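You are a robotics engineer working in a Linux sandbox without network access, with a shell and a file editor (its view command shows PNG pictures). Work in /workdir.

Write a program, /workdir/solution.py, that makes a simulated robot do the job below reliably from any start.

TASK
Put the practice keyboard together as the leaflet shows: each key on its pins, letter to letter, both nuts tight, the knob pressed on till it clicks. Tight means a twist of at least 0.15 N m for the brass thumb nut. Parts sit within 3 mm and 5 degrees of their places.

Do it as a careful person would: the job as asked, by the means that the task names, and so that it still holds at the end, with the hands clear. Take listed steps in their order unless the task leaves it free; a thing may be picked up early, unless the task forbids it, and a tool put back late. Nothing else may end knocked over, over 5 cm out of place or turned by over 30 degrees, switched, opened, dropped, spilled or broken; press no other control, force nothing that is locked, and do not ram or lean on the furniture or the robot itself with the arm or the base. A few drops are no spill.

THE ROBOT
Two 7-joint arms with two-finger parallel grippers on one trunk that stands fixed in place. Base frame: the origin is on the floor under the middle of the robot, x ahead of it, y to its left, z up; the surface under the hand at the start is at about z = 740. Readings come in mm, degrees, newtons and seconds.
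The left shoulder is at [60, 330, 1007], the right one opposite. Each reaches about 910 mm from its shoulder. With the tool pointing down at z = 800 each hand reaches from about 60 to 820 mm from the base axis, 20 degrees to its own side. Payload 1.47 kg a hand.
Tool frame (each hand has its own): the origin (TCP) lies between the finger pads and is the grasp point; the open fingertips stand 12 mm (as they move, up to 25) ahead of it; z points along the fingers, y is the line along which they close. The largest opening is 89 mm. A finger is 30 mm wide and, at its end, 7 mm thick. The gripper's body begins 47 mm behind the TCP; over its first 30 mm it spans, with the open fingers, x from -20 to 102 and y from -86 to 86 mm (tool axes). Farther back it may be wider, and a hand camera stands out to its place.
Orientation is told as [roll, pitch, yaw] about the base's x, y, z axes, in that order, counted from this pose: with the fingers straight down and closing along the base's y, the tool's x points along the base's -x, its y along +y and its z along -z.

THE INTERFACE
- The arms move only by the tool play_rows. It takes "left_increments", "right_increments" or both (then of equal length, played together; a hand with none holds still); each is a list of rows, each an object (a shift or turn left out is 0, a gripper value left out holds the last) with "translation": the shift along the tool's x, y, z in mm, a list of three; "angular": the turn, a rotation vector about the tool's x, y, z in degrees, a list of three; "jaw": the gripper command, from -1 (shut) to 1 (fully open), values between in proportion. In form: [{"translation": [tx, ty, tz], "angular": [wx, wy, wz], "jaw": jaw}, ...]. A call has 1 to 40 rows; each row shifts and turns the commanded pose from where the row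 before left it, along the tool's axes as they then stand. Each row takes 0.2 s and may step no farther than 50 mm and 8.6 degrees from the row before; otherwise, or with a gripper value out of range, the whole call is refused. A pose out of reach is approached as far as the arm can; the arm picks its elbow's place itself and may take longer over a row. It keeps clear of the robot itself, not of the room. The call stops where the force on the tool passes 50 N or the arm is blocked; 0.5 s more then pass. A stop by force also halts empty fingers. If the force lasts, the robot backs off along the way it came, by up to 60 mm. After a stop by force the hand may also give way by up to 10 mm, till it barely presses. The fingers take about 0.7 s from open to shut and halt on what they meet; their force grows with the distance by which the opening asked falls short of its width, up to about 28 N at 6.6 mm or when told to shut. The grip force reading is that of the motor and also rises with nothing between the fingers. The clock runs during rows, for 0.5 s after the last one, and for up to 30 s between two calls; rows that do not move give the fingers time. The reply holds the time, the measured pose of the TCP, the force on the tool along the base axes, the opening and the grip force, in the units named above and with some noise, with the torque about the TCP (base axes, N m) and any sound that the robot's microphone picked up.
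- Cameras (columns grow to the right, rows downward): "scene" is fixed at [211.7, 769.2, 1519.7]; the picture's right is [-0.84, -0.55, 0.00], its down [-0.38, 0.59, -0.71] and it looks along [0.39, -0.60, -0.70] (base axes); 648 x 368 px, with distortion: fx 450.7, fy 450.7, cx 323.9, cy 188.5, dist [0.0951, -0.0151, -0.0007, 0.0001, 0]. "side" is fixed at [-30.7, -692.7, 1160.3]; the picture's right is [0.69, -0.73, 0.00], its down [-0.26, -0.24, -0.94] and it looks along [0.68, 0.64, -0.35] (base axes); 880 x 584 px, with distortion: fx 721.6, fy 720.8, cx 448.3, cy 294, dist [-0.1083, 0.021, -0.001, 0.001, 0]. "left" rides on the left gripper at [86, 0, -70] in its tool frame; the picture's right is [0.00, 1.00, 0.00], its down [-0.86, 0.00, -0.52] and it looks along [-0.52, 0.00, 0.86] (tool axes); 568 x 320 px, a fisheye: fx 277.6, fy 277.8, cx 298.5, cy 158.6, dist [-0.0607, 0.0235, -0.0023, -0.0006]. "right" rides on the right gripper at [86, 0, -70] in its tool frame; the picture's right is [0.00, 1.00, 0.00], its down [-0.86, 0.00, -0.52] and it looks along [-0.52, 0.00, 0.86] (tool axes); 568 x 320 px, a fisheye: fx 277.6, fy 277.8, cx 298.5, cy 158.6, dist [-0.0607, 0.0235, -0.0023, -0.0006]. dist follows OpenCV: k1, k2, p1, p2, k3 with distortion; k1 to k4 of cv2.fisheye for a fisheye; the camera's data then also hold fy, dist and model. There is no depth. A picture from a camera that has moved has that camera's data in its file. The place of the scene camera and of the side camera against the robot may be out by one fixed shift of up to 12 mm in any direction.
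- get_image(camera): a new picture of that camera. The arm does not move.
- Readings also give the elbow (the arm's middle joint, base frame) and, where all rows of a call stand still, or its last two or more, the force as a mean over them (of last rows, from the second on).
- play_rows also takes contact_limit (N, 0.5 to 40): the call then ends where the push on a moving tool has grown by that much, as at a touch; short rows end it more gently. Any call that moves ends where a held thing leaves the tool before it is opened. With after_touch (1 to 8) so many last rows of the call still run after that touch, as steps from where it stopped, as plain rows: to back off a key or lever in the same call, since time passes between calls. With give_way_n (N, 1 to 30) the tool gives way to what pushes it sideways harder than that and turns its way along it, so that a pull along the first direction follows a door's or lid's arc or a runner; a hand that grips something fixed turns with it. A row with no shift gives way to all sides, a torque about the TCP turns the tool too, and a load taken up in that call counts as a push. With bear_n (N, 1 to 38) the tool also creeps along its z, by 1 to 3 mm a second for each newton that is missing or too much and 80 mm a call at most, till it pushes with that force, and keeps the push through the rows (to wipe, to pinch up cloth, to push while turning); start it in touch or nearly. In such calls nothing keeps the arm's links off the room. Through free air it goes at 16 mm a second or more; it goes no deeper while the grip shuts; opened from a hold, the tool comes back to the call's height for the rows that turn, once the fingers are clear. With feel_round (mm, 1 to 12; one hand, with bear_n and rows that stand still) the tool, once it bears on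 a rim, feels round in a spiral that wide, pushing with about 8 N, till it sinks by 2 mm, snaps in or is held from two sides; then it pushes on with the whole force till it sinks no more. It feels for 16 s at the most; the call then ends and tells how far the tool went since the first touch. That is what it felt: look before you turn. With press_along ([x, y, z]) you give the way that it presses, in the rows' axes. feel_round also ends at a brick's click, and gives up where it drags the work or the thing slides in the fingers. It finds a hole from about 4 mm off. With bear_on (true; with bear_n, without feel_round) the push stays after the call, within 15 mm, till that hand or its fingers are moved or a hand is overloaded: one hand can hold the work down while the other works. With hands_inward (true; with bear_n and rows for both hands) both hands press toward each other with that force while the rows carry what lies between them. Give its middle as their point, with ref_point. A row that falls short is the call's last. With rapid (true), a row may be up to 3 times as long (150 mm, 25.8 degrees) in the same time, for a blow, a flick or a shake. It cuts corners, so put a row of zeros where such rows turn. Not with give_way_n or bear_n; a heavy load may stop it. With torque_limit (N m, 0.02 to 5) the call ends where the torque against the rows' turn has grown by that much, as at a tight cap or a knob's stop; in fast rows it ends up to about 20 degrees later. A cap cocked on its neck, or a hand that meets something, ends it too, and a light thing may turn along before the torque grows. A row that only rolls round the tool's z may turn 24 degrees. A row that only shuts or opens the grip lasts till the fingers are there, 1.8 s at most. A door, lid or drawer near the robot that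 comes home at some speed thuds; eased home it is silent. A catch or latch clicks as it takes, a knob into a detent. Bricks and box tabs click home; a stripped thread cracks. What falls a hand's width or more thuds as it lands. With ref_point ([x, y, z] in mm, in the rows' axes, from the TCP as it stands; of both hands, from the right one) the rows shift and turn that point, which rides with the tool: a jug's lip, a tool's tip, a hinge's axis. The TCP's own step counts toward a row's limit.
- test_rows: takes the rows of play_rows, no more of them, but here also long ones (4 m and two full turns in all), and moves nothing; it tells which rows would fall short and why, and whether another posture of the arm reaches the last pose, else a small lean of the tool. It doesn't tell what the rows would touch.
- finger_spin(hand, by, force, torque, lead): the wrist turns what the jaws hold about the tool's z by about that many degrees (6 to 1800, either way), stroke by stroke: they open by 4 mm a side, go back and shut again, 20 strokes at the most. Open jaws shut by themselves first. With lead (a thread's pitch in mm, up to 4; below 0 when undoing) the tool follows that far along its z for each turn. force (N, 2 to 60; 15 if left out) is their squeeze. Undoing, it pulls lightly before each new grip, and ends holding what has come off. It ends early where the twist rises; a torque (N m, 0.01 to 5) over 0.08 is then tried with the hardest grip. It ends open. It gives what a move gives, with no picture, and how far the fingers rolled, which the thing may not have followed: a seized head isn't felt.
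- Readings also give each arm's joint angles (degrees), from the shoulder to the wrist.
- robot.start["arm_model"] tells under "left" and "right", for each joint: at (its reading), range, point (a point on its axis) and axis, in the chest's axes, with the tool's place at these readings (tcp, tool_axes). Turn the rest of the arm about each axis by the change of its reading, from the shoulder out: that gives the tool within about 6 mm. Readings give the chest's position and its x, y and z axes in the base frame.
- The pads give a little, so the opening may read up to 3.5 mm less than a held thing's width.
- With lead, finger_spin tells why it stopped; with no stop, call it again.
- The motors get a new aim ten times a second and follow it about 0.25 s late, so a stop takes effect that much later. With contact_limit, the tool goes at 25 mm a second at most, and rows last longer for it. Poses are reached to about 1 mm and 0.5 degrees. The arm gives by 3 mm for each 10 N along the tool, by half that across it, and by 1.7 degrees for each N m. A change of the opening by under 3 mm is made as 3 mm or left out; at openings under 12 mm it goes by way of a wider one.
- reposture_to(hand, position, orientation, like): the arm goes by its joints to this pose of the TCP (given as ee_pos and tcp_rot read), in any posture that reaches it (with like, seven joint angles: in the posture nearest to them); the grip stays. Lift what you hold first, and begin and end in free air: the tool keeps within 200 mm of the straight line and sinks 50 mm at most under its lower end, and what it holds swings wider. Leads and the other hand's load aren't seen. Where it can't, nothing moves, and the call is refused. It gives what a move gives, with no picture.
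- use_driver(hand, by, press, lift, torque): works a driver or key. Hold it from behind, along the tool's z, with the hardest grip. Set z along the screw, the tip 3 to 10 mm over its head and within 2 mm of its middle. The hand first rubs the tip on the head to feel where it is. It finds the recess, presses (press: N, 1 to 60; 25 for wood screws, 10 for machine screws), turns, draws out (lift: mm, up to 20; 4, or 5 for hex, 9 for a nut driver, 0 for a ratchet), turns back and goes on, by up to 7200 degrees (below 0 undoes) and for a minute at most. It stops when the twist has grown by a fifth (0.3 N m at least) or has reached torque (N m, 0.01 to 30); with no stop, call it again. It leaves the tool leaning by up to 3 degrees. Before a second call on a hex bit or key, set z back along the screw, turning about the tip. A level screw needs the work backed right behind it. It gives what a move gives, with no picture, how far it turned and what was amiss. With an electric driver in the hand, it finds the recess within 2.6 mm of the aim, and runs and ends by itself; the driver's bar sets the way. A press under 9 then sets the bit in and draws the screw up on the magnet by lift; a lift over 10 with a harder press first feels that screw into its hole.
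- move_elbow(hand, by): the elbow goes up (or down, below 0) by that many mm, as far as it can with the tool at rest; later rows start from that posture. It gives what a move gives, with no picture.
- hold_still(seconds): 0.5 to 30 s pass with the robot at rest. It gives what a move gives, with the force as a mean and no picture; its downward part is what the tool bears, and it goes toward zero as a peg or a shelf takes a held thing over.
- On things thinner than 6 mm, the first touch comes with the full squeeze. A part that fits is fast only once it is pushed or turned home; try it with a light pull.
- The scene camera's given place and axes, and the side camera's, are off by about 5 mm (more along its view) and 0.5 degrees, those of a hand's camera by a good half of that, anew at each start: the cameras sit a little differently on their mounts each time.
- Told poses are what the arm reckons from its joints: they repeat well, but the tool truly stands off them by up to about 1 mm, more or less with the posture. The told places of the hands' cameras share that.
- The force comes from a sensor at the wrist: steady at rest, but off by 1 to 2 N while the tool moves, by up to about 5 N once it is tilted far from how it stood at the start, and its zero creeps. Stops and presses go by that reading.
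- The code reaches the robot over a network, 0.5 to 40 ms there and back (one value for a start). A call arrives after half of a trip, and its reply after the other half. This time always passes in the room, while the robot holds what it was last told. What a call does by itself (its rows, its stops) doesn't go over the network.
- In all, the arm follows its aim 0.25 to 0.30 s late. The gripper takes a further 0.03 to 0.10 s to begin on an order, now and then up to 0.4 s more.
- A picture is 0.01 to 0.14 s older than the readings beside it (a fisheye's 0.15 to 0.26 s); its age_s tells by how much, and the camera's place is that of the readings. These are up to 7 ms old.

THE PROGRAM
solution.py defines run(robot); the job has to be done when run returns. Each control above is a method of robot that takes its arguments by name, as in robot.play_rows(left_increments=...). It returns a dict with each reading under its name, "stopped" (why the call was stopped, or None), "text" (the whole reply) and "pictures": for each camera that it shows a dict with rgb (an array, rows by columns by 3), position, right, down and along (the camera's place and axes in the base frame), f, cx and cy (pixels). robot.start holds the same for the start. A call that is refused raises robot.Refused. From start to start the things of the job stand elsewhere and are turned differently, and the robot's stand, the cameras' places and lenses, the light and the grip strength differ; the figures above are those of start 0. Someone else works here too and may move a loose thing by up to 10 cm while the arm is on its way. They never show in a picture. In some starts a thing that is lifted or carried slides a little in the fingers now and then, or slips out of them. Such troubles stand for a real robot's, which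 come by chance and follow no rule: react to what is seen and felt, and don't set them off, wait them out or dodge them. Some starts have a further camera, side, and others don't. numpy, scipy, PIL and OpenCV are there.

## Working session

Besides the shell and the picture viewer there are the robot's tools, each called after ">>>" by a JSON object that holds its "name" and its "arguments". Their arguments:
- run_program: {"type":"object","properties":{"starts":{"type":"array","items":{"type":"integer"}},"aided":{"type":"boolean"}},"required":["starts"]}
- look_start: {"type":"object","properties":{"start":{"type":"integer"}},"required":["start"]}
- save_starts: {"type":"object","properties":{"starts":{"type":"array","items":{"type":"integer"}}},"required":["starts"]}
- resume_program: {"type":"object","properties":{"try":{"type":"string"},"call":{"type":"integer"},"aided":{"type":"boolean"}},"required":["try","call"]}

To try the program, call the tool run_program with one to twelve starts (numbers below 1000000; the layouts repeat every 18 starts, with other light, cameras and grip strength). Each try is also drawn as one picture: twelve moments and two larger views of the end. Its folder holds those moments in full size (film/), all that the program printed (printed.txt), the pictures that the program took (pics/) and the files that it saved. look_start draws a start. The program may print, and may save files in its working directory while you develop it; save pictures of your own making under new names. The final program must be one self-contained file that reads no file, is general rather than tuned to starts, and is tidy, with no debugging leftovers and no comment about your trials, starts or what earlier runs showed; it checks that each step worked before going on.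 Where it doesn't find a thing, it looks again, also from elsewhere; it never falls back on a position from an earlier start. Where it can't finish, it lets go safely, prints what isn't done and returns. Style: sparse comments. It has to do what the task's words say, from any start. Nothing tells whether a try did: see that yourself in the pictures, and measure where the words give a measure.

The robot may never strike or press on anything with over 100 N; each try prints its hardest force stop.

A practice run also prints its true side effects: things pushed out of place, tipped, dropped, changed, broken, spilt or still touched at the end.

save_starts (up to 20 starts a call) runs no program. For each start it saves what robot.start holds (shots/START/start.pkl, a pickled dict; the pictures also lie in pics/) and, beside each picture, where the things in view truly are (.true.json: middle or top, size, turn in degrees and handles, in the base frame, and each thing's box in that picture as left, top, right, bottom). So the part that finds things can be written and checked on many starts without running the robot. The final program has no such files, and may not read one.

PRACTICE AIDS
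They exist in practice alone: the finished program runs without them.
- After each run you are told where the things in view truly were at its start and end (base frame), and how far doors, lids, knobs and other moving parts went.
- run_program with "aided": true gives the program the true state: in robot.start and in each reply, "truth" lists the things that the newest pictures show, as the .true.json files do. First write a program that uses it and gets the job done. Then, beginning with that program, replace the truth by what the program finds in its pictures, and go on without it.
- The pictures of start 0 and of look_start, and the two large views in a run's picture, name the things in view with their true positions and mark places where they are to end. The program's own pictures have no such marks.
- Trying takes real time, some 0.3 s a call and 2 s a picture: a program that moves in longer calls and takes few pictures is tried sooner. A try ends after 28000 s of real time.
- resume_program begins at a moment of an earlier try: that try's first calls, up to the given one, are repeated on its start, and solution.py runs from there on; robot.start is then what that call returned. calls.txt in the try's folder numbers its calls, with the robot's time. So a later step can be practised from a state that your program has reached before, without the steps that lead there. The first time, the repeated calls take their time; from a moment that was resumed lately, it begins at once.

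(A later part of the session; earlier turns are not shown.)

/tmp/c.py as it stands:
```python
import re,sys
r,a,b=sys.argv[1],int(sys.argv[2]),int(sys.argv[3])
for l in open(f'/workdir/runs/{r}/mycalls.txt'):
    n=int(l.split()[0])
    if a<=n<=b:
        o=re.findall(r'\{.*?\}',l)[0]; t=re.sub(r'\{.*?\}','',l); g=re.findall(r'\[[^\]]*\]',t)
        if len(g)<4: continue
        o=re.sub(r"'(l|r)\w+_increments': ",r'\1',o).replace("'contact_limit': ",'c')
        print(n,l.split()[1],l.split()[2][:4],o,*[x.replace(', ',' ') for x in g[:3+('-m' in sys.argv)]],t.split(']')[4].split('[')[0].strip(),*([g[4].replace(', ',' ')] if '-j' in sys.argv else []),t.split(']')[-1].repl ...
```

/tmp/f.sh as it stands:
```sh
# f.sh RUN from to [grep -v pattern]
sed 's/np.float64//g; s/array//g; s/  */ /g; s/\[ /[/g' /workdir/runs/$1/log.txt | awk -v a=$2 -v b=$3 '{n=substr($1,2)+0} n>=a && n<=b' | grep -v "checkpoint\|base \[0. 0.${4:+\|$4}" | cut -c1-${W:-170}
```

>>> {"name": "run_program", "arguments": {"starts": [0,1,2,3,4,5]}}

```text
start 0: the program ran to its end; ended at 1571 s after 813 calls; force stops 0; side effects: none; picture: runs/024_start0/film.png
truly, at the start (base frame, mm): low c piano key middle [885.0, 386.0, 748.0], turned -158.0 degrees; black piano key middle [683.0, 232.0, 753.0], turned 113.0 degrees; note d piano key middle [497.0, -327.0, 748.0], turned -81.0 degrees; black piano key middle [476.0, 138.0, 753.0], turned -36.0 degrees; note e piano key middle [576.0, 349.0, 748.0], turned -94.0 degrees; note f piano key middle [768.0, -241.0, 748.0], turned 82.0 degrees; black piano key middle [684.0, -383.0, 753.0], turned -149.0 degrees; note g piano key middle [453.0, 291.0, 748.0], turned 90.0 degrees; black piano key middle [662.0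, 419.0, 753.0], turned 77.0 degrees; note a piano key middle [572.0, -186.0, 748.0], turned -97.0 degrees; black piano key middle [751.0, -158.0, 753.0], turned -119.0 degrees; note b piano key middle [644.0, 514.0, 748.0], turned 71.0 degrees; high c piano key middle [710.0, 297.0, 748.0], turned -93.0 degrees; top panel middle [800.0, 43.0, 746.0], turned -84.0 degrees; brass thumb nut middle [884.0, -251.0, 748.0], turned 121.0 degrees; brass thumb nut middle [772.0, -297.0, 748.0], turned 18.0 degrees
truly, at the end (base frame, mm): low c piano key middle [624.0, 98.0, 770.0], turned -91.0 degrees; black piano key middle [648.0, 89.0, 775.0], turned -90.0 degrees; note d piano key middle [623.0, 74.0, 770.0], turned -91.0 degrees; black piano key middle [648.0, 19.0, 775.0], turned -91.0 degrees; note e piano key middle [623.0, 51.0, 770.0], turned -91.0 degrees; note f piano key middle [623.0, 28.0, 770.0], turned -90.0 degrees; black piano key middle [648.0, -35.0, 775.0], turned -91.0 degrees; note g piano key middle [623.0, 4.0, 770.0], turned -90.0 degrees; black piano key middle [648.0, 60.0, 775.0], turned -90.0 degrees; note a piano key middle [623.0, -20.0, 770.0], turned -91.0 degrees; black piano key middle [648.0, -8.0, 775.0], turned -90.0 degrees; note b piano key middle [623.0, -43.0, 770.0], turned -90.0 degrees; high c piano key middle [623.0, -66.0, 770.0], turned -90.0 degrees; top panel middle [687.0, 39.0, 785.0], turned -90.0 degrees; brass thumb nut middle [688.0, 175.0, 799.0], turned -101.0 degrees; brass thumb nut middle [687.0, -97.0, 799.0], turned 24.0 degrees
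The keyboard is together.

start 1: the program ran to its end; ended at 914 s after 522 calls; force stops 0; side effects: none; picture: runs/024_start1/film.png
truly, at the start (base frame, mm): low c piano key middle [752.0, 362.0, 748.0], turned -102.0 degrees; black piano key middle [529.0, 283.0, 753.0], turned -95.0 degrees; note d piano key middle [761.0, -261.0, 748.0], turned 131.0 degrees; black piano key middle [416.0, -296.0, 753.0], turned 134.0 degrees; note e piano key middle [514.0, 538.0, 748.0], turned -90.0 degrees; note f piano key middle [594.0, -246.0, 748.0], turned -70.0 degrees; black piano key middle [646.0, -353.0, 753.0], turned -163.0 degrees; note g piano key middle [466.0, 379.0, 748.0], turned 111.0 degrees; black piano key middle [643.0, 602.0, 753.0], turned 160.0 degrees; note a piano key middle [421.0, -18.0, 748.0], turned -156.0 degrees; black piano key middle [792.0, 14.0, 753.0], turned 179.0 degrees; note b piano key middle [768.0, 446.0, 748.0], turned -113.0 degrees; high c piano key middle [721.0, 305.0, 748.0], turned -87.0 degrees; top panel middle [723.0, 65.0, 746.0], turned -88.0 degrees; brass thumb nut middle [507.0, -125.0, 748.0], turned 42.0 degrees; brass thumb nut middle [423.0, -203.0, 748.0], turned 82.0 degrees
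truly, at the end (base frame, mm): low c piano key middle [752.0, 362.0, 748.0], turned -102.0 degrees; black piano key middle [600.0, 138.0, 775.0], turned -90.0 degrees; note d piano key middle [761.0, -261.0, 748.0], turned 131.0 degrees; black piano key middle [599.0, 42.0, 775.0], turned -90.0 degrees; note e piano key middle [514.0, 538.0, 748.0], turned -90.0 degrees; note f piano key middle [594.0, -246.0, 748.0], turned -70.0 degrees; black piano key middle [599.0, 16.0, 775.0], turned -90.0 degrees; note g piano key middle [466.0, 379.0, 748.0], turned 111.0 degrees; black piano key middle [600.0, 69.0, 775.0], turned -90.0 degrees; note a piano key middle [421.0, -18.0, 748.0], turned -156.0 degrees; black piano key middle [727.0, -50.0, 765.0], turned -171.0 degrees; note b piano key middle [768.0, 446.0, 748.0], turned -113.0 degrees; high c piano key middle [721.0, 305.0, 748.0], turned -87.0 degrees; top panel middle [723.0, 65.0, 746.0], turned -88.0 degrees; brass thumb nut middle [507.0, -125.0, 748.0], turned 42.0 degrees; brass thumb nut middle [423.0, -203.0, 748.0], turned 82.0 degrees
Stopped: the black key is not where it was
Not fitted: 1 x black key, 1 x low C, 1 x D, 1 x E, 1 x F, 1 x G, 1 x A, 1 x B, 1 x high C, 1 x top panel, 2 x nut, 1 x knob

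start 2: the program ran to its end; ended at 1372 s after 691 calls; force stops 0; side effects: none; picture: runs/024_start2/film.png
truly, at the start (base frame, mm): low c piano key middle [855.0, 506.0, 748.0], turned -109.0 degrees; black piano key middle [549.0, 573.0, 753.0], turned -87.0 degrees; note d piano key middle [606.0, -228.0, 748.0], turned 95.0 degrees; black piano key middle [733.0, -268.0, 753.0], turned -37.0 degrees; note e piano key middle [536.0, 494.0, 748.0], turned -76.0 degrees; note f piano key middle [848.0, -180.0, 748.0], turned -103.0 degrees; black piano key middle [431.0, -257.0, 753.0], turned 166.0 degrees; note g piano key middle [400.0, 385.0, 748.0], turned -79.0 degrees; black piano key middle [576.0, 378.0, 753.0], turned -57.0 degrees; note a piano key middle [352.0, 64.0, 748.0], turned 172.0 degrees; black piano key middle [576.0, -103.0, 753.0], turned 87.0 degrees; note b piano key middle [723.0, 415.0, 748.0], turned -93.0 degrees; high c piano key middle [380.0, 227.0, 748.0], turned 32.0 degrees; top panel middle [719.0, 194.0, 746.0], turned -87.0 degrees; brass thumb nut middle [765.0, -120.0, 748.0], turned 81.0 degrees; brass thumb nut middle [665.0, -138.0, 748.0], turned -54.0 degrees
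truly, at the end (base frame, mm): low c piano key middle [574.0, 198.0, 770.0], turned -90.0 degrees; black piano key middle [599.0, 119.0, 775.0], turned -90.0 degrees; note d piano key middle [575.0, 175.0, 770.0], turned -90.0 degrees; black piano key middle [599.0, 189.0, 775.0], turned -90.0 degrees; note e piano key middle [574.0, 151.0, 770.0], turned -90.0 degrees; note f piano key middle [574.0, 127.0, 770.0], turned -90.0 degrees; black piano key middle [599.0, 92.0, 775.0], turned -90.0 degrees; note g piano key middle [574.0, 104.0, 770.0], turned -90.0 degrees; black piano key middle [599.0, 160.0, 775.0], turned -90.0 degrees; note a piano key middle [574.0, 80.0, 770.0], turned -90.0 degrees; black piano key middle [599.0, 65.0, 775.0], turned -90.0 degrees; note b piano key middle [574.0, 57.0, 770.0], turned -90.0 degrees; high c piano key middle [574.0, 33.0, 770.0], turned -90.0 degrees; top panel middle [638.0, 140.0, 785.0], turned -90.0 degrees; brass thumb nut middle [638.0, 276.0, 799.0], turned -52.0 degrees; brass thumb nut middle [638.0, 4.0, 799.0], turned -51.0 degrees
The keyboard is together.

start 3: the program ran to its end; ended at 1627 s after 817 calls; force stops 0; side effects: none; picture: runs/024_start3/film.png
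truly, at the start (base frame, mm): low c piano key middle [685.0, 343.0, 748.0], turned -83.0 degrees; black piano key middle [539.0, 337.0, 753.0], turned -75.0 degrees; note d piano key middle [477.0, -147.0, 748.0], turned 69.0 degrees; black piano key middle [741.0, -321.0, 753.0], turned -138.0 degrees; note e piano key middle [511.0, 387.0, 748.0], turned -89.0 degrees; note f piano key middle [762.0, -154.0, 748.0], turned -71.0 degrees; black piano key middle [345.0, -188.0, 753.0], turned 31.0 degrees; note g piano key middle [370.0, 250.0, 748.0], turned 67.0 degrees; black piano key middle [572.0, 433.0, 753.0], turned -77.0 degrees; note a piano key middle [778.0, -235.0, 748.0], turned -94.0 degrees; black piano key middle [481.0, -318.0, 753.0], turned -102.0 degrees; note b piano key middle [832.0, 456.0, 748.0], turned 129.0 degrees; high c piano key middle [705.0, 295.0, 748.0], turned -90.0 degrees; top panel middle [740.0, 112.0, 746.0], turned -82.0 degrees; brass thumb nut middle [619.0, -206.0, 748.0], turned 20.0 degrees; brass thumb nut middle [706.0, -83.0, 748.0], turned 163.0 degrees
truly, at the end (base frame, mm): low c piano key middle [574.0, 148.0, 770.0], turned -90.0 degrees; black piano key middle [599.0, 139.0, 775.0], turned -90.0 degrees; note d piano key middle [574.0, 125.0, 770.0], turned -90.0 degrees; black piano key middle [598.0, 16.0, 775.0], turned -90.0 degrees; note e piano key middle [574.0, 101.0, 770.0], turned -90.0 degrees; note f piano key middle [574.0, 77.0, 770.0], turned -90.0 degrees; black piano key middle [600.0, 69.0, 775.0], turned -90.0 degrees; note g piano key middle [574.0, 54.0, 770.0], turned -90.0 degrees; black piano key middle [600.0, 111.0, 775.0], turned -90.0 degrees; note a piano key middle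 [574.0, 31.0, 770.0], turned -90.0 degrees; black piano key middle [599.0, 43.0, 775.0], turned -90.0 degrees; note b piano key middle [574.0, 7.0, 770.0], turned -90.0 degrees; high c piano key middle [575.0, -16.0, 770.0], turned -90.0 degrees; top panel middle [638.0, 90.0, 785.0], turned -90.0 degrees; brass thumb nut middle [638.0, 226.0, 799.0], turned 13.0 degrees; brass thumb nut middle [638.0, -46.0, 799.0], turned 150.0 degrees
The keyboard is together.

start 4: the program ran to its end; ended at 490 s after 288 calls; force stops 0; side effects: none; picture: runs/024_start4/film.png
truly, at the start (base frame, mm): low c piano key middle [633.0, 381.0, 748.0], turned 110.0 degrees; black piano key middle [391.0, 141.0, 753.0], turned 103.0 degrees; note d piano key middle [747.0, -303.0, 748.0], turned -18.0 degrees; black piano key middle [382.0, -51.0, 753.0], turned 85.0 degrees; note e piano key middle [573.0, 492.0, 748.0], turned 77.0 degrees; note f piano key middle [585.0, -260.0, 748.0], turned -1.0 degrees; black piano key middle [450.0, -339.0, 753.0], turned -127.0 degrees; note g piano key middle [281.0, 275.0, 748.0], turned 100.0 degrees; black piano key middle [415.0, 426.0, 753.0], turned -5.0 degrees; note a piano key middle [442.0, -172.0, 748.0], turned 79.0 degrees; black piano key middle [637.0, -129.0, 753.0], turned -85.0 degrees; note b piano key middle [849.0, 352.0, 748.0], turned -35.0 degrees; high c piano key middle [642.0, 292.0, 748.0], turned -94.0 degrees; top panel middle [728.0, 87.0, 746.0], turned -83.0 degrees; brass thumb nut middle [613.0, -392.0, 748.0], turned 26.0 degrees; brass thumb nut middle [660.0, -192.0, 748.0], turned 158.0 degrees
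truly, at the end (base frame, mm): low c piano key middle [633.0, 381.0, 748.0], turned 110.0 degrees; black piano key middle [569.0, 1.0, 801.0], turned -169.0 degrees; note d piano key middle [747.0, -303.0, 748.0], turned -18.0 degrees; black piano key middle [599.0, 43.0, 775.0], turned -90.0 degrees; note e piano key middle [573.0, 492.0, 748.0], turned 77.0 degrees; note f piano key middle [585.0, -260.0, 748.0], turned -1.0 degrees; black piano key middle [599.0, 16.0, 775.0], turned -90.0 degrees; note g piano key middle [281.0, 275.0, 748.0], turned 100.0 degrees; black piano key middle [415.0, 426.0, 753.0], turned -5.0 degrees; note a piano key middle [442.0, -172.0, 748.0], turned 79.0 degrees; black piano key middle [574.0, -8.0, 768.0], turned 171.0 degrees; note b piano key middle [849.0, 352.0, 748.0], turned -35.0 degrees; high c piano key middle [642.0, 292.0, 748.0], turned -94.0 degrees; top panel middle [728.0, 87.0, 746.0], turned -83.0 degrees; brass thumb nut middle [613.0, -392.0, 748.0], turned 26.0 degrees; brass thumb nut middle [660.0, -192.0, 748.0], turned 158.0 degrees
Stopped: the right arm fell short
Not fitted: 3 x black key, 1 x low C, 1 x D, 1 x E, 1 x F, 1 x G, 1 x A, 1 x B, 1 x high C, 1 x top panel, 2 x nut, 1 x knob

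start 5: the program ran to its end; ended at 1248 s after 641 calls; force stops 0; side effects: none; picture: runs/024_start5/film.png
truly, at the start (base frame, mm): low c piano key middle [607.0, 324.0, 748.0], turned 102.0 degrees; black piano key middle [440.0, 127.0, 753.0], turned 5.0 degrees; note d piano key middle [722.0, -278.0, 748.0], turned 171.0 degrees; black piano key middle [359.0, -69.0, 753.0], turned -77.0 degrees; note e piano key middle [716.0, 536.0, 748.0], turned 97.0 degrees; note f piano key middle [704.0, -161.0, 748.0], turned -94.0 degrees; black piano key middle [530.0, -297.0, 753.0], turned 102.0 degrees; note g piano key middle [328.0, 333.0, 748.0], turned -146.0 degrees; black piano key middle [444.0, 532.0, 753.0], turned -126.0 degrees; note a piano key middle [538.0, -217.0, 748.0], turned 59.0 degrees; black piano key middle [412.0, 36.0, 753.0], turned 106.0 degrees; note b piano key middle [540.0, 529.0, 748.0], turned 2.0 degrees; high c piano key middle [724.0, 391.0, 748.0], turned 96.0 degrees; top panel middle [710.0, 86.0, 746.0], turned -90.0 degrees; brass thumb nut middle [376.0, -256.0, 748.0], turned -59.0 degrees; brass thumb nut middle [533.0, -361.0, 748.0], turned -120.0 degrees
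truly, at the end (base frame, mm): low c piano key middle [574.0, 148.0, 770.0], turned -90.0 degrees; black piano key middle [599.0, 111.0, 775.0], turned -90.0 degrees; note d piano key middle [574.0, 125.0, 770.0], turned -90.0 degrees; black piano key middle [598.0, 16.0, 775.0], turned -90.0 degrees; note e piano key middle [574.0, 101.0, 770.0], turned -90.0 degrees; note f piano key middle [574.0, 78.0, 770.0], turned -90.0 degrees; black piano key middle [598.0, 43.0, 775.0], turned -90.0 degrees; note g piano key middle [574.0, 54.0, 770.0], turned -90.0 degrees; black piano key middle [598.0, 139.0, 775.0], turned -90.0 degrees; note a piano key middle [574.0, 31.0, 770.0], turned -90.0 degrees; black piano key middle [598.0, 70.0, 775.0], turned -90.0 degrees; note b piano key middle [574.0, 7.0, 770.0], turned -90.0 degrees; high c piano key middle [574.0, -17.0, 770.0], turned -90.0 degrees; top panel middle [637.0, 90.0, 785.0], turned -90.0 degrees; brass thumb nut middle [638.0, -46.0, 799.0], turned -58.0 degrees; brass thumb nut middle [638.0, 226.0, 799.0], turned -75.0 degrees
The keyboard is together.
```

```bash
cd /workdir/runs; for s in 0 1 2 3 4 5; do echo "== $s"; grep -E "DROP|TROUBLE|strays|lift off|inspect|missed|pressed 3 |NOT SEATED|drag|cut short|unflip" 024_start$s/log.txt | cut -c1-190; done
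```

```text
== 0
[65 94] DROP black key [142.01 -23.22  13.5 ] 35
[65 94] TROUBLE provoked [576.5 -90.7 862. ]
[90 140] inspect black key -90 -> -90 3 0.84 [ 643.44 -180.48  745.47] -104
[126 192] DROP hover black key
[127 193] TROUBLE provoked [612.3  88.9 830. ]
[153 229] strays 0:0.86 90:0.79 180:0.73 -90:0.82 [-52.67   1.84  49.45]
[162 255] strays 0:0.69 90:0.61 180:0.65 -90:0.58 [-63.67   3.09  33.15]
[162 255] lift off [1118, 1154, 1190, 300] ('left', array([  3.15, -16.49,  32.32]), (90.70103987446029, array([ 7.92, 10.03])), np.float64(11.5))
[182 297] inspect black key 0 -> 0 3 1.05 [510.64 226.63 752.97] -61
[334 540] DROP hover low C
[335 541] TROUBLE provoked [580.   98.7 819.9]
[361 577] strays 0:0.45 90:0.56 180:0.35 -90:0.61 [-63.7    1.44  42.53]
[370 603] strays 0:0.26 90:0.61 180:0.26 -90:0.61 [-64.87  -0.46  38.49]
[376 619] pressed 3 False [ 0.56 -0.34  0.34  0.    0.   -0.17] [ 0.8   0.1   0.4  -0.05  0.09  0.01]
[611 960] DROP hover top panel
[612 961] TROUBLE provoked [657.9  79.6 833.9]
[638 995] strays 0:1.00 [-1.23 35.59 55.75]
[647 1020] strays 0:0.99 [-2.91 35.41 55.47]
[647 1020] lift off [47, 73, 101, 137] ('left', array([ 0.  ,  0.82, 27.12]), (0.0, array([-3., -0.])), 50)
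[667 1074] inspect top panel 0 -> 0 3 0.95 [458.01  70.88 745.39] -90
== 1
[177 257] TROUBLE the right arm was stopped: stopped in row 11 (right hand): the held thing left the tool; the commanded pose is now the measured one [650.9 -73.9 864.9]
[200 295] inspect black key 180 -> 180 3 0.41 [598.83 -63.41 752.6 ] -90
[213 330] strays 0:0.21 90:0.03 180:0.23 -90:0.05 [ 87.54 113.13  47.03]
[222 353] strays 0:-0.11 90:-0.24 180:-0.12 -90:-0.23 [115.91 118.99  48.5 ]
[260 422] inspect black key 180 -> 180 2 0.63 [176.75 610.33 753.5 ] -180
[263 429] TROUBLE the black key is not where it was [183.6 555.8 831.1]
[288 463] strays 0:0.33 90:0.33 180:0.44 -90:0.36 [104.07 116.14  50.72]
[297 485] strays 0:0.11 90:-0.05 180:0.12 -90:-0.01 [101.61 118.64  44.88]
[335 554] inspect black key 90 -> -90 2 0.41 [873.82 708.08 745.74] 90
[341 579] inspect black key 180 -> 180 2 0.62 [176.53 613.09 753.5 ] -180
[349 592] missed 0.0 0.0
[351 594] TROUBLE the fingers missed the black key [181.2 554.1 801.3]
[372 631] inspect black key 180 -> 90 3 0.12 [296.96 744.44 745.68] 6
[385 662] strays 0:0.39 90:0.33 180:0.47 -90:0.37 [100.44 117.36  49.64]
[394 685] strays 0:0.12 90:-0.06 180:0.10 -90:-0.04 [104.16 118.71  45.63]
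[432 749] inspect black key 180 -> 180 2 0.63 [176.84 613.37 753.5 ] -180
[441 769] missed 0.0 0.0
[443 770] TROUBLE the fingers missed the black key [173.  557.2 798.7]
[468 814] strays 0:0.34 90:0.33 180:0.46 -90:0.39 [ 99.84 117.27  49.45]
[477 836] strays 0:0.09 90:-0.06 180:0.09 -90:-0.02 [101.33 116.98  48.43]
[515 899] inspect black key 180 -> 180 2 0.63 [176.71 614.94 753.5 ] -180
[518 906] TROUBLE the black key is not where it was [191.3 560.6 831.7]
== 2
[361 557] missed 0.0 0.0
[363 559] TROUBLE the fingers missed the A [359.2 110.3 787.5]
[368 571] unflip [-89.   15.3 125.1 145.6 -17.9  44.9 132.5] [  7.8 -11.5   9.1 117.    2.   74.3 -73.8] [ 460.1  200.2 1040. ]
[387 601] inspect A 0 -> 0 3 0.98 [282.22 112.08 748.68] 175
[535 972] DROP nut [-83.97 -51.12   9.2 ] 37
[535 972] TROUBLE provoked [504.1 239.8 849.1]
[562 1014] strays 0:0.63 90:0.61 180:0.65 [-24.2  -37.29  41.64]
[571 1036] strays 0:0.95 90:0.90 180:0.96 [-23.93 -39.04  45.15]
[571 1036] lift off [1114, 98, 134, 148] ('left', array([-2.43,  0.65, 29.44]), (165.0, array([-2.07, -7.73])), np.float64(23.7))
[591 1084] inspect nut 180 -> 180 3 0.9 [410.56 216.45 748.01] -119
[613 1120] inspect nut 90 -> 90 3 0.86 [387.67 242.87 752.06] -119
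[635 1164] inspect nut 0 -> 0 3 0.88 [411.93 271.91 749.2 ] -119
== 3
[182 253] missed 0.0 0.0
[184 256] TROUBLE the fingers missed the low C [728.3 352.9 786.4]
[205 296] inspect low C 0 -> 0 3 0.92 [627.13 348.95 747.71] -83
[446 666] DROP hover high C
[447 668] TROUBLE provoked [530.7 -13.2 829.5]
[467 704] inspect high C -90 -> 90 2 0.46 [822.81 -24.74 751.26] -1
[479 732] strays 0:0.98 90:0.83 180:0.93 -90:0.85 [107.54   1.8   40.59]
[488 760] strays 0:0.87 90:0.77 180:0.81 -90:0.77 [108.19   1.52  36.9 ]
[494 774] pressed 3 False [ -0.49  -0.36 -14.46   0.    -0.1    0.01] [-0.2   0.6   0.4  -0.09 -0.06  0.01]
[498 779] lift off [1111, 1147, 1183, 230] ('right', array([ 0.  , 45.26, 28.62]), (89.99999999999999, array([-4.,  0.])), np.float64(22.5))
[505 797] missed 0.0 0.0
[507 799] TROUBLE the fingers missed the high C [621.5 -22.5 831.4]
[525 833] inspect high C 90 -> 90 2 0.45 [822.1  -24.44 751.24] -1
[537 862] strays 0:0.86 90:0.85 180:0.81 -90:0.85 [106.08   1.24  29.42]
[546 888] strays 0:0.79 90:0.77 180:0.72 -90:0.77 [104.67   0.94  30.95]
[552 904] pressed 3 False [-0.38  0.43  0.04  0.18  0.09 -0.13] [-0.3  -0.5   0.9   0.02 -0.02 -0.01]
[571 927] DROP hover top panel
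[572 928] TROUBLE provoked [605.7 125.8 830.5]
[598 962] strays 0:1.00 [ 1.62 34.5  55.63]
[607 987] strays 0:1.00 [ 0.58 34.12 56.04]
[607 987] lift off [47, 65, 101, 125] ('left', array([ 0.  ,  0.82, 27.12]), (0.0, array([-3., -0.])), 50)
[627 1040] inspect top panel 0 -> 0 3 0.96 [410.63 143.07 745.25] -90
[707 1300] DROP nut [95.82  6.62  9.2 ] -95
[707 1300] TROUBLE provoked [604.4   2.6 842. ]
[734 1336] strays 0:0.57 90:0.52 180:0.62 [108.31 -15.48  43.86]
[743 1362] strays 0:0.96 90:0.95 180:0.99 [108.27 -15.38  45.29]
[743 1362] lift off [1120, 100, 102, 138] ('left', array([-1.26,  0.  , 28.58]), (0.0, array([ 0., -4.])), np.float64(23.7))
[764 1416] inspect nut 180 -> 0 3 0.91 [410.62 119.48 748.84] -120
== 4
[64 86] DROP hover black key
[65 87] TROUBLE provoked [557.9  12.4 828.8]
[85 118] inspect black key -90 -> 90 2 0.52 [ 809.8  -118.66  745.66] 0
[119 168] DROP black key [ 98.16 -20.86  13.5 ] -26
[119 168] TROUBLE provoked [549.9  18.2 866.4]
[145 205] strays 0:0.87 90:0.66 180:0.76 -90:0.54 [120.73 -26.97  52.64]
[155 229] strays 0:0.90 90:0.76 180:0.73 -90:0.67 [121.59 -27.45  51.84]
[155 229] lift off [92, 90, 96, 132] ('right', array([ 0.  , 25.  , 27.63]), (89.99999999999999, array([ 0., -0.])), np.float64(11.5))
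[175 277] inspect black key 0 -> 0 3 1.12 [ 576.6  -133.26  753.26] -120
[209 332] DROP black key [64.86 51.24 13.5 ] -58
[209 332] TROUBLE provoked [643.1  39.5 870.7]
[235 372] strays 0:0.74 90:0.64 180:0.67 -90:0.60 [88.7   1.93 35.4 ]
[244 398] strays 0:0.68 90:0.64 180:0.54 -90:0.57 [92.54  1.89 32.44]
[244 398] lift off [1114, 1150, 1186, 287] ('right', array([ 1.58, -5.52, 33.09]), (88.75261751179684, array([-27.93,   5.2 ])), np.float64(11.5))
[249 412] TROUBLE the right arm fell short [565.1  -6.7 839.2]
[273 445] strays 0:0.78 90:0.67 180:0.70 -90:0.62 [88.59  1.66 35.2 ]
[282 471] strays 0:0.70 90:0.64 180:0.58 -90:0.56 [91.88  1.2  31.9 ]
[282 471] lift off [1114, 1150, 1186, 321] ('right', array([ 3.15, -4.54, 34.2 ]), (87.12584778479034, array([-31.66,  10.53])), np.float64(11.5))
[287 486] TROUBLE the right arm fell short [567.6 -12.  840.2]
== 5
[277 418] DROP G [148.43 -87.47   8.  ] 35
[277 418] TROUBLE provoked [475.5 -86.3 864. ]
[298 454] inspect G 180 -> -90 2 0.41 [811.76 -21.15 752.07] -175
[307 479] inspect G -90 -> -90 3 0.58 [452.2  -32.42 762.83] -31
[448 698] DROP top panel [19.87  6.86  6.  ] 179
[448 698] TROUBLE provoked [599.5 127.7 853.5]
[474 731] strays 0:0.99 [ 35.74 -14.51  57.84]
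[483 750] strays 0:0.99 [ 33.25 -13.68  56.07]
[483 750] lift off [45, 63, 99, 123] ('left', array([ 0.  , -0.82, 27.12]), (0.0, array([ 3., -0.])), 50)
[503 792] inspect top panel 0 -> 0 3 0.98 [409.85  91.55 745.5 ] -90
```

```bash
cd /workdir/runs; W=260 sh /tmp/f.sh 024_start1 177 265 | grep -v "base \[" | head -70; cat /tmp/m.py; python3 /tmp/c.py 024_start4 244 252 250 -j
```

```text
[177 257] TROUBLE the right arm was stopped: stopped in row 11 (right hand): the held thing left the tool; the commanded pose is now the measured one [650.9 -73.9 864.9]
[184 265] view 31 right
[187 268] view 32 right
[190 272] view 33 right
[190 272] ways bl0:0.45 bl90:0.52 bl180:0.62 bl-90:0.52
[190 272] ways bl0:0.37 bl90:0.51 bl180:0.58 bl-90:0.50
[190 272] ways bl0:0.28 bl90:0.47 bl180:0.57 bl-90:0.49
[190 272] guesses black key/180[606. -68.]0.58 black key/180[557. -68.]0.57
[190 272] parts 3 A[422. -18.]0.99 D[761. -262.]0.99 E[514. 538.]0.99 low C[751. 362.]0.99 B[768. 446.]0.98 high C[720. 305.]0.98 G[465. 379.]0.94 knob[350. 262.]0.94 F[594. -246.]0.89 top panel[724. 64.]0.85 nut[422. -204.]0.82 nut[507. -126.]0.77 black key18
[193 284] view 34 right
[196 289] view 35 right
[198 294] elbow 32 [199.9 -149. 1196.8] [227.1 -214.2 1225.1] 93.5 107.3 [-0.1 -0.4 -0.4 0.1 -0. -0.1] None
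[200 295] view 36 right
[200 295] ways bl0:0.18 bl90:0.28 bl180:0.41 bl-90:0.28
[200 295] inspect black key 180 -> 180 3 0.41 [598.83 -63.41 752.6 ] -90
[200 295] ways bl0:0.45 bl90:0.52 bl180:0.62 bl-90:0.52
[200 295] ways bl0:0.37 bl90:0.51 bl180:0.58 bl-90:0.50
[200 295] ways bl0:0.28 bl90:0.47 bl180:0.57 bl-90:0.49
[200 295] guesses black key/180[606. -68.]0.58 black key/180[557. -68.]0.57
[200 295] parts 3 A[422. -18.]0.99 D[761. -262.]0.99 E[514. 538.]0.99 low C[751. 362.]0.99 B[768. 446.]0.98 high C[720. 305.]0.98 G[465. 379.]0.94 knob[350. 262.]0.94 F[594. -246.]0.89 top panel[725. 64.]0.85 nut[422. -204.]0.82 nut[507. -126.]0.77 MISSING bla
[204 317] view 37 right
[207 320] view 38 right
[210 326] view 39 right
[213 330] view 40 right
[213 330] strays 0:0.21 90:0.03 180:0.23 -90:0.05 [87.54 113.13 47.03]
[216 339] view 41 right
[219 345] view 42 right
[222 353] view 43 right
[222 353] strays 0:-0.11 90:-0.24 180:-0.12 -90:-0.23 [115.91 118.99 48.5 ]
[226 371] view 44 right
[229 374] view 45 right
[232 377] view 46 right
[235 380] view 47 right
[239 385] view 48 left
[242 389] view 49 left
[245 393] view 50 left
[248 396] view 51 left
[251 399] view 52 left
[254 402] view 53 left
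[254 402] ways bl0:0.18 bl90:0.48 bl180:0.60 bl-90:0.54
[254 402] ways bl0:0.20 bl90:0.59 bl180:0.66 bl-90:0.50
[254 402] ways bl0:0.24 bl90:0.48 bl180:0.64 bl-90:0.57
[254 402] ways bl0:0.18 bl90:0.51 bl180:0.43 bl-90:0.51
[254 402] ways bl0:0.19 bl90:0.53 bl180:0.49 bl-90:0.44
[254 402] guesses black key/180[179. 630.]0.60 black key/90[551. -68.]0.51 black key/90[557. -69.]0.53
[254 402] parts 10 A[422. -19.]0.99 D[761. -262.]0.99 E[514. 538.]0.99 low C[751. 362.]0.99 B[768. 446.]0.98 high C[720. 305.]0.98 G[465. 379.]0.94 knob[350. 261.]0.94 F[594. -246.]0.89 top panel[723. 65.]0.85 nut[423. -204.]0.82 nut[508. -126.]0.77 black key1
[254 402] travel left 146 3 [199.93 548.64 887.69]
[257 420] view 54 left
[257 420] travel left 143 2 [199.93 548.64 887.69]
[260 422] view 55 left
[260 422] ways bl0:0.21 bl90:0.53 bl180:0.63 bl-90:0.47
[260 422] inspect black key 180 -> 180 2 0.63 [176.75 610.33 753.5 ] -180
[260 422] plan black key 180 [176.75 610.33 753.5 ] left 294 27.5
[260 422] fetch black key left 170 [-1.58 67.76 31.71] (-89.4741487546302, ([-11.97, -5.04])) [386. 552. 740.] 180
[260 422] travel left 146 3 [183.65 555.71 830.17]
[263 429] view 56 left
[263 429] take black key 180 0.41 0 [-0.12 8.2 -0. 0. -0. -0.14]
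[263 429] TROUBLE the black key is not where it was [183.6 555.8 831.1]
import sys; sys.path.insert(0,'/workdir/dev')
from dv import *
# usage: m.py RUN:i,j,k RUN:... [-c cols] [-s scale] [-z] (z = zoom on the fingers)
a=sys.argv[1:]; cols=3; s=1.0; z=False; ims=[]
while a:
    x=a.pop(0)
    if x=='-c': cols=int(a.pop(0))
    elif x=='-s': s=float(a.pop(0))
    elif x=='-z': z=True
    else:
        r,i=x.split(':'); V=views(r)
        for k in i.split(','):
            im=up(V[int(k)])
            if z: im=255*(np.clip(im[0:260,190:350],0,255)/255)**0.7
            im=np.ascontiguousarray(cv2.resize(im,None,fx=s,fy=s,interpolation=cv2.INTER_CUBIC))
            cv2.putText(im,f'{r[-2:]}:{k}',(4,im.shape[0]-6),0,.6,(255,255,0),2); ims.append(im)
save(tile(ims,cols))
245 409.0 play {r7} [580.4 -12.4 862.7] [6.2 28.1 0.8] [0.0 -0.3 -0.2] 23.9 0.1 [14.6 61.5 24.8 43.5 -2.4 99.3 -147.9] 
246 409.7 play {r1} [574.2 -11.0 851.0] [5.3 29.7 0.6] [0.6 -0.6 1.4] 23.9 0.1 [15.2 63.0 24.7 42.8 -2.5 100.1 -147.5] 
247 410.5 play {r1} [573.3 -10.7 849.2] [5.2 29.9 0.6] [0.0 -0.3 0.0] 23.9 0.1 [15.3 63.3 24.7 42.7 -2.5 100.2 -147.5] 
248 411.2 play {r1} [567.1 -8.7 841.3] [5.9 29.2 0.7] [1.9 -0.3 12.1] 24.7 1.2 [13.6 59.7 25.3 51.1 -2.0 94.8 -147.5] 
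251 414.8 play {r5, c8} [562.9 -8.3 852.3] [5.2 29.9 0.6] [0.2 -0.3 -0.1] 23.9 0.0 [14.0 59.3 25.4 49.8 -2.0 97.2 -146.9] 
```

```bash
cd /workdir/dev; ls; wc -l p*.py; cat mk.sh; cat x_rec.py
```

```text
ba.pkl
ba.py
bak
bak2
bak3
bak4
bases.pkl
brief.sh
dv.py
e1.py
e2.py
e3.py
e4.py
e5.py
ed.py
fing.py
geo.py
harness.py
k1.py
mk.sh
mont.py
old_p5.txt
ov.py
p1_core.py
p2_fit.py
p3_parts.py
p4_plan.py
p5_job.py
sol.py
t_col.py
t_find.py
t_plan.py
vlib.py
x_base.py
x_drop.py
x_hand.py
x_nut.py
x_rec.py
xlib.py
   439 p1_core.py
   221 p2_fit.py
   484 p3_parts.py
   355 p4_plan.py
   777 p5_job.py
  2276 total
# usage: sh mk.sh ['python line to append']
cd /workdir/dev; cat p[0-9]*.py harness.py > ../solution.py
[ -n "$1" ] && echo "$1" >> ../solution.py
python3 -m py_compile ../solution.py; python3 -m pyflakes ../solution.py 2>/dev/null | head

_rng = np.random.default_rng()
def drop_over_base(self):
    arm, part = self.arm, self.held
    for _ in range(200):
        if part.shape is PANEL:
            spot = self.base @ flat(_rng.uniform(-30, 30), _rng.uniform(-20, 110), 0, _rng.uniform(-12, 12))
            if abs(wrap(yaw_of(spot) - yaw_of(arm.aim @ inverse(part.hold)))) > 90: spot = spot @ flat(0, 0, 0, 180)
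        else:
            k = 0.85 if is_round(part.shape) else 1.05
            spot = self.base @ flat(k * _rng.uniform(-150, 150), k * _rng.uniform(-95, 70), 0, _rng.normal(0, 55)) @ frame(-part.shape.middle * (1, 1, 0))
        goal = raised(spot, _rng.uniform(72, 95)) @ part.hold
        if strain(arm, goal) < 10: break
    _PLACES.append(goal[:2, 3])
    way = turn([0, 0, _rng.uniform(0, 360)])[:, 0] * 25
    self.travel(arm.within_reach(shifted(goal, -way)))
    self.check_grip()
    rows = arm.rows([arm.within_reach(shifted(goal, way))], 17); rows[0]['jaw'] = jaw_for(min(89, part.width + 20))
    arm.play(rows); arm.rest(); arm.resync()
    log('DROP', part.shape.name, apply(inverse(self.base) @ spot, part.shape.middle), round(yaw_of(inverse(self.base) @ spot)))
_PLACES = []

_hover, _DONE = Job.hover, set()
def _hover2(self, local, offset):
    key, r = len(self.fitted), _rng.uniform()
    if key in _DONE: return _hover(self, local, offset)
    _DONE.add(key); arm, part = self.arm, self.held
    p = 0.2 if part.shape in WHITE_KEYS else 0.25 if part.shape is BLACK_KEY else 0.4
    if r < p * 0.6:
        _hover(self, local, offset)
        arm.follow([shifted(arm.aim, (*_rng.normal(0, _rng.choice([0.5, 2, 5]), 2), -_rng.uniform(0, 10)))])
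        log('DROP hover', part.shape.name)
        arm.grip(part.width + 6)
    elif r < p:
        drop_over_base(self)
    else:
        return _hover(self, local, offset)
    raise Trouble('provoked')
Job.hover = _hover2
```

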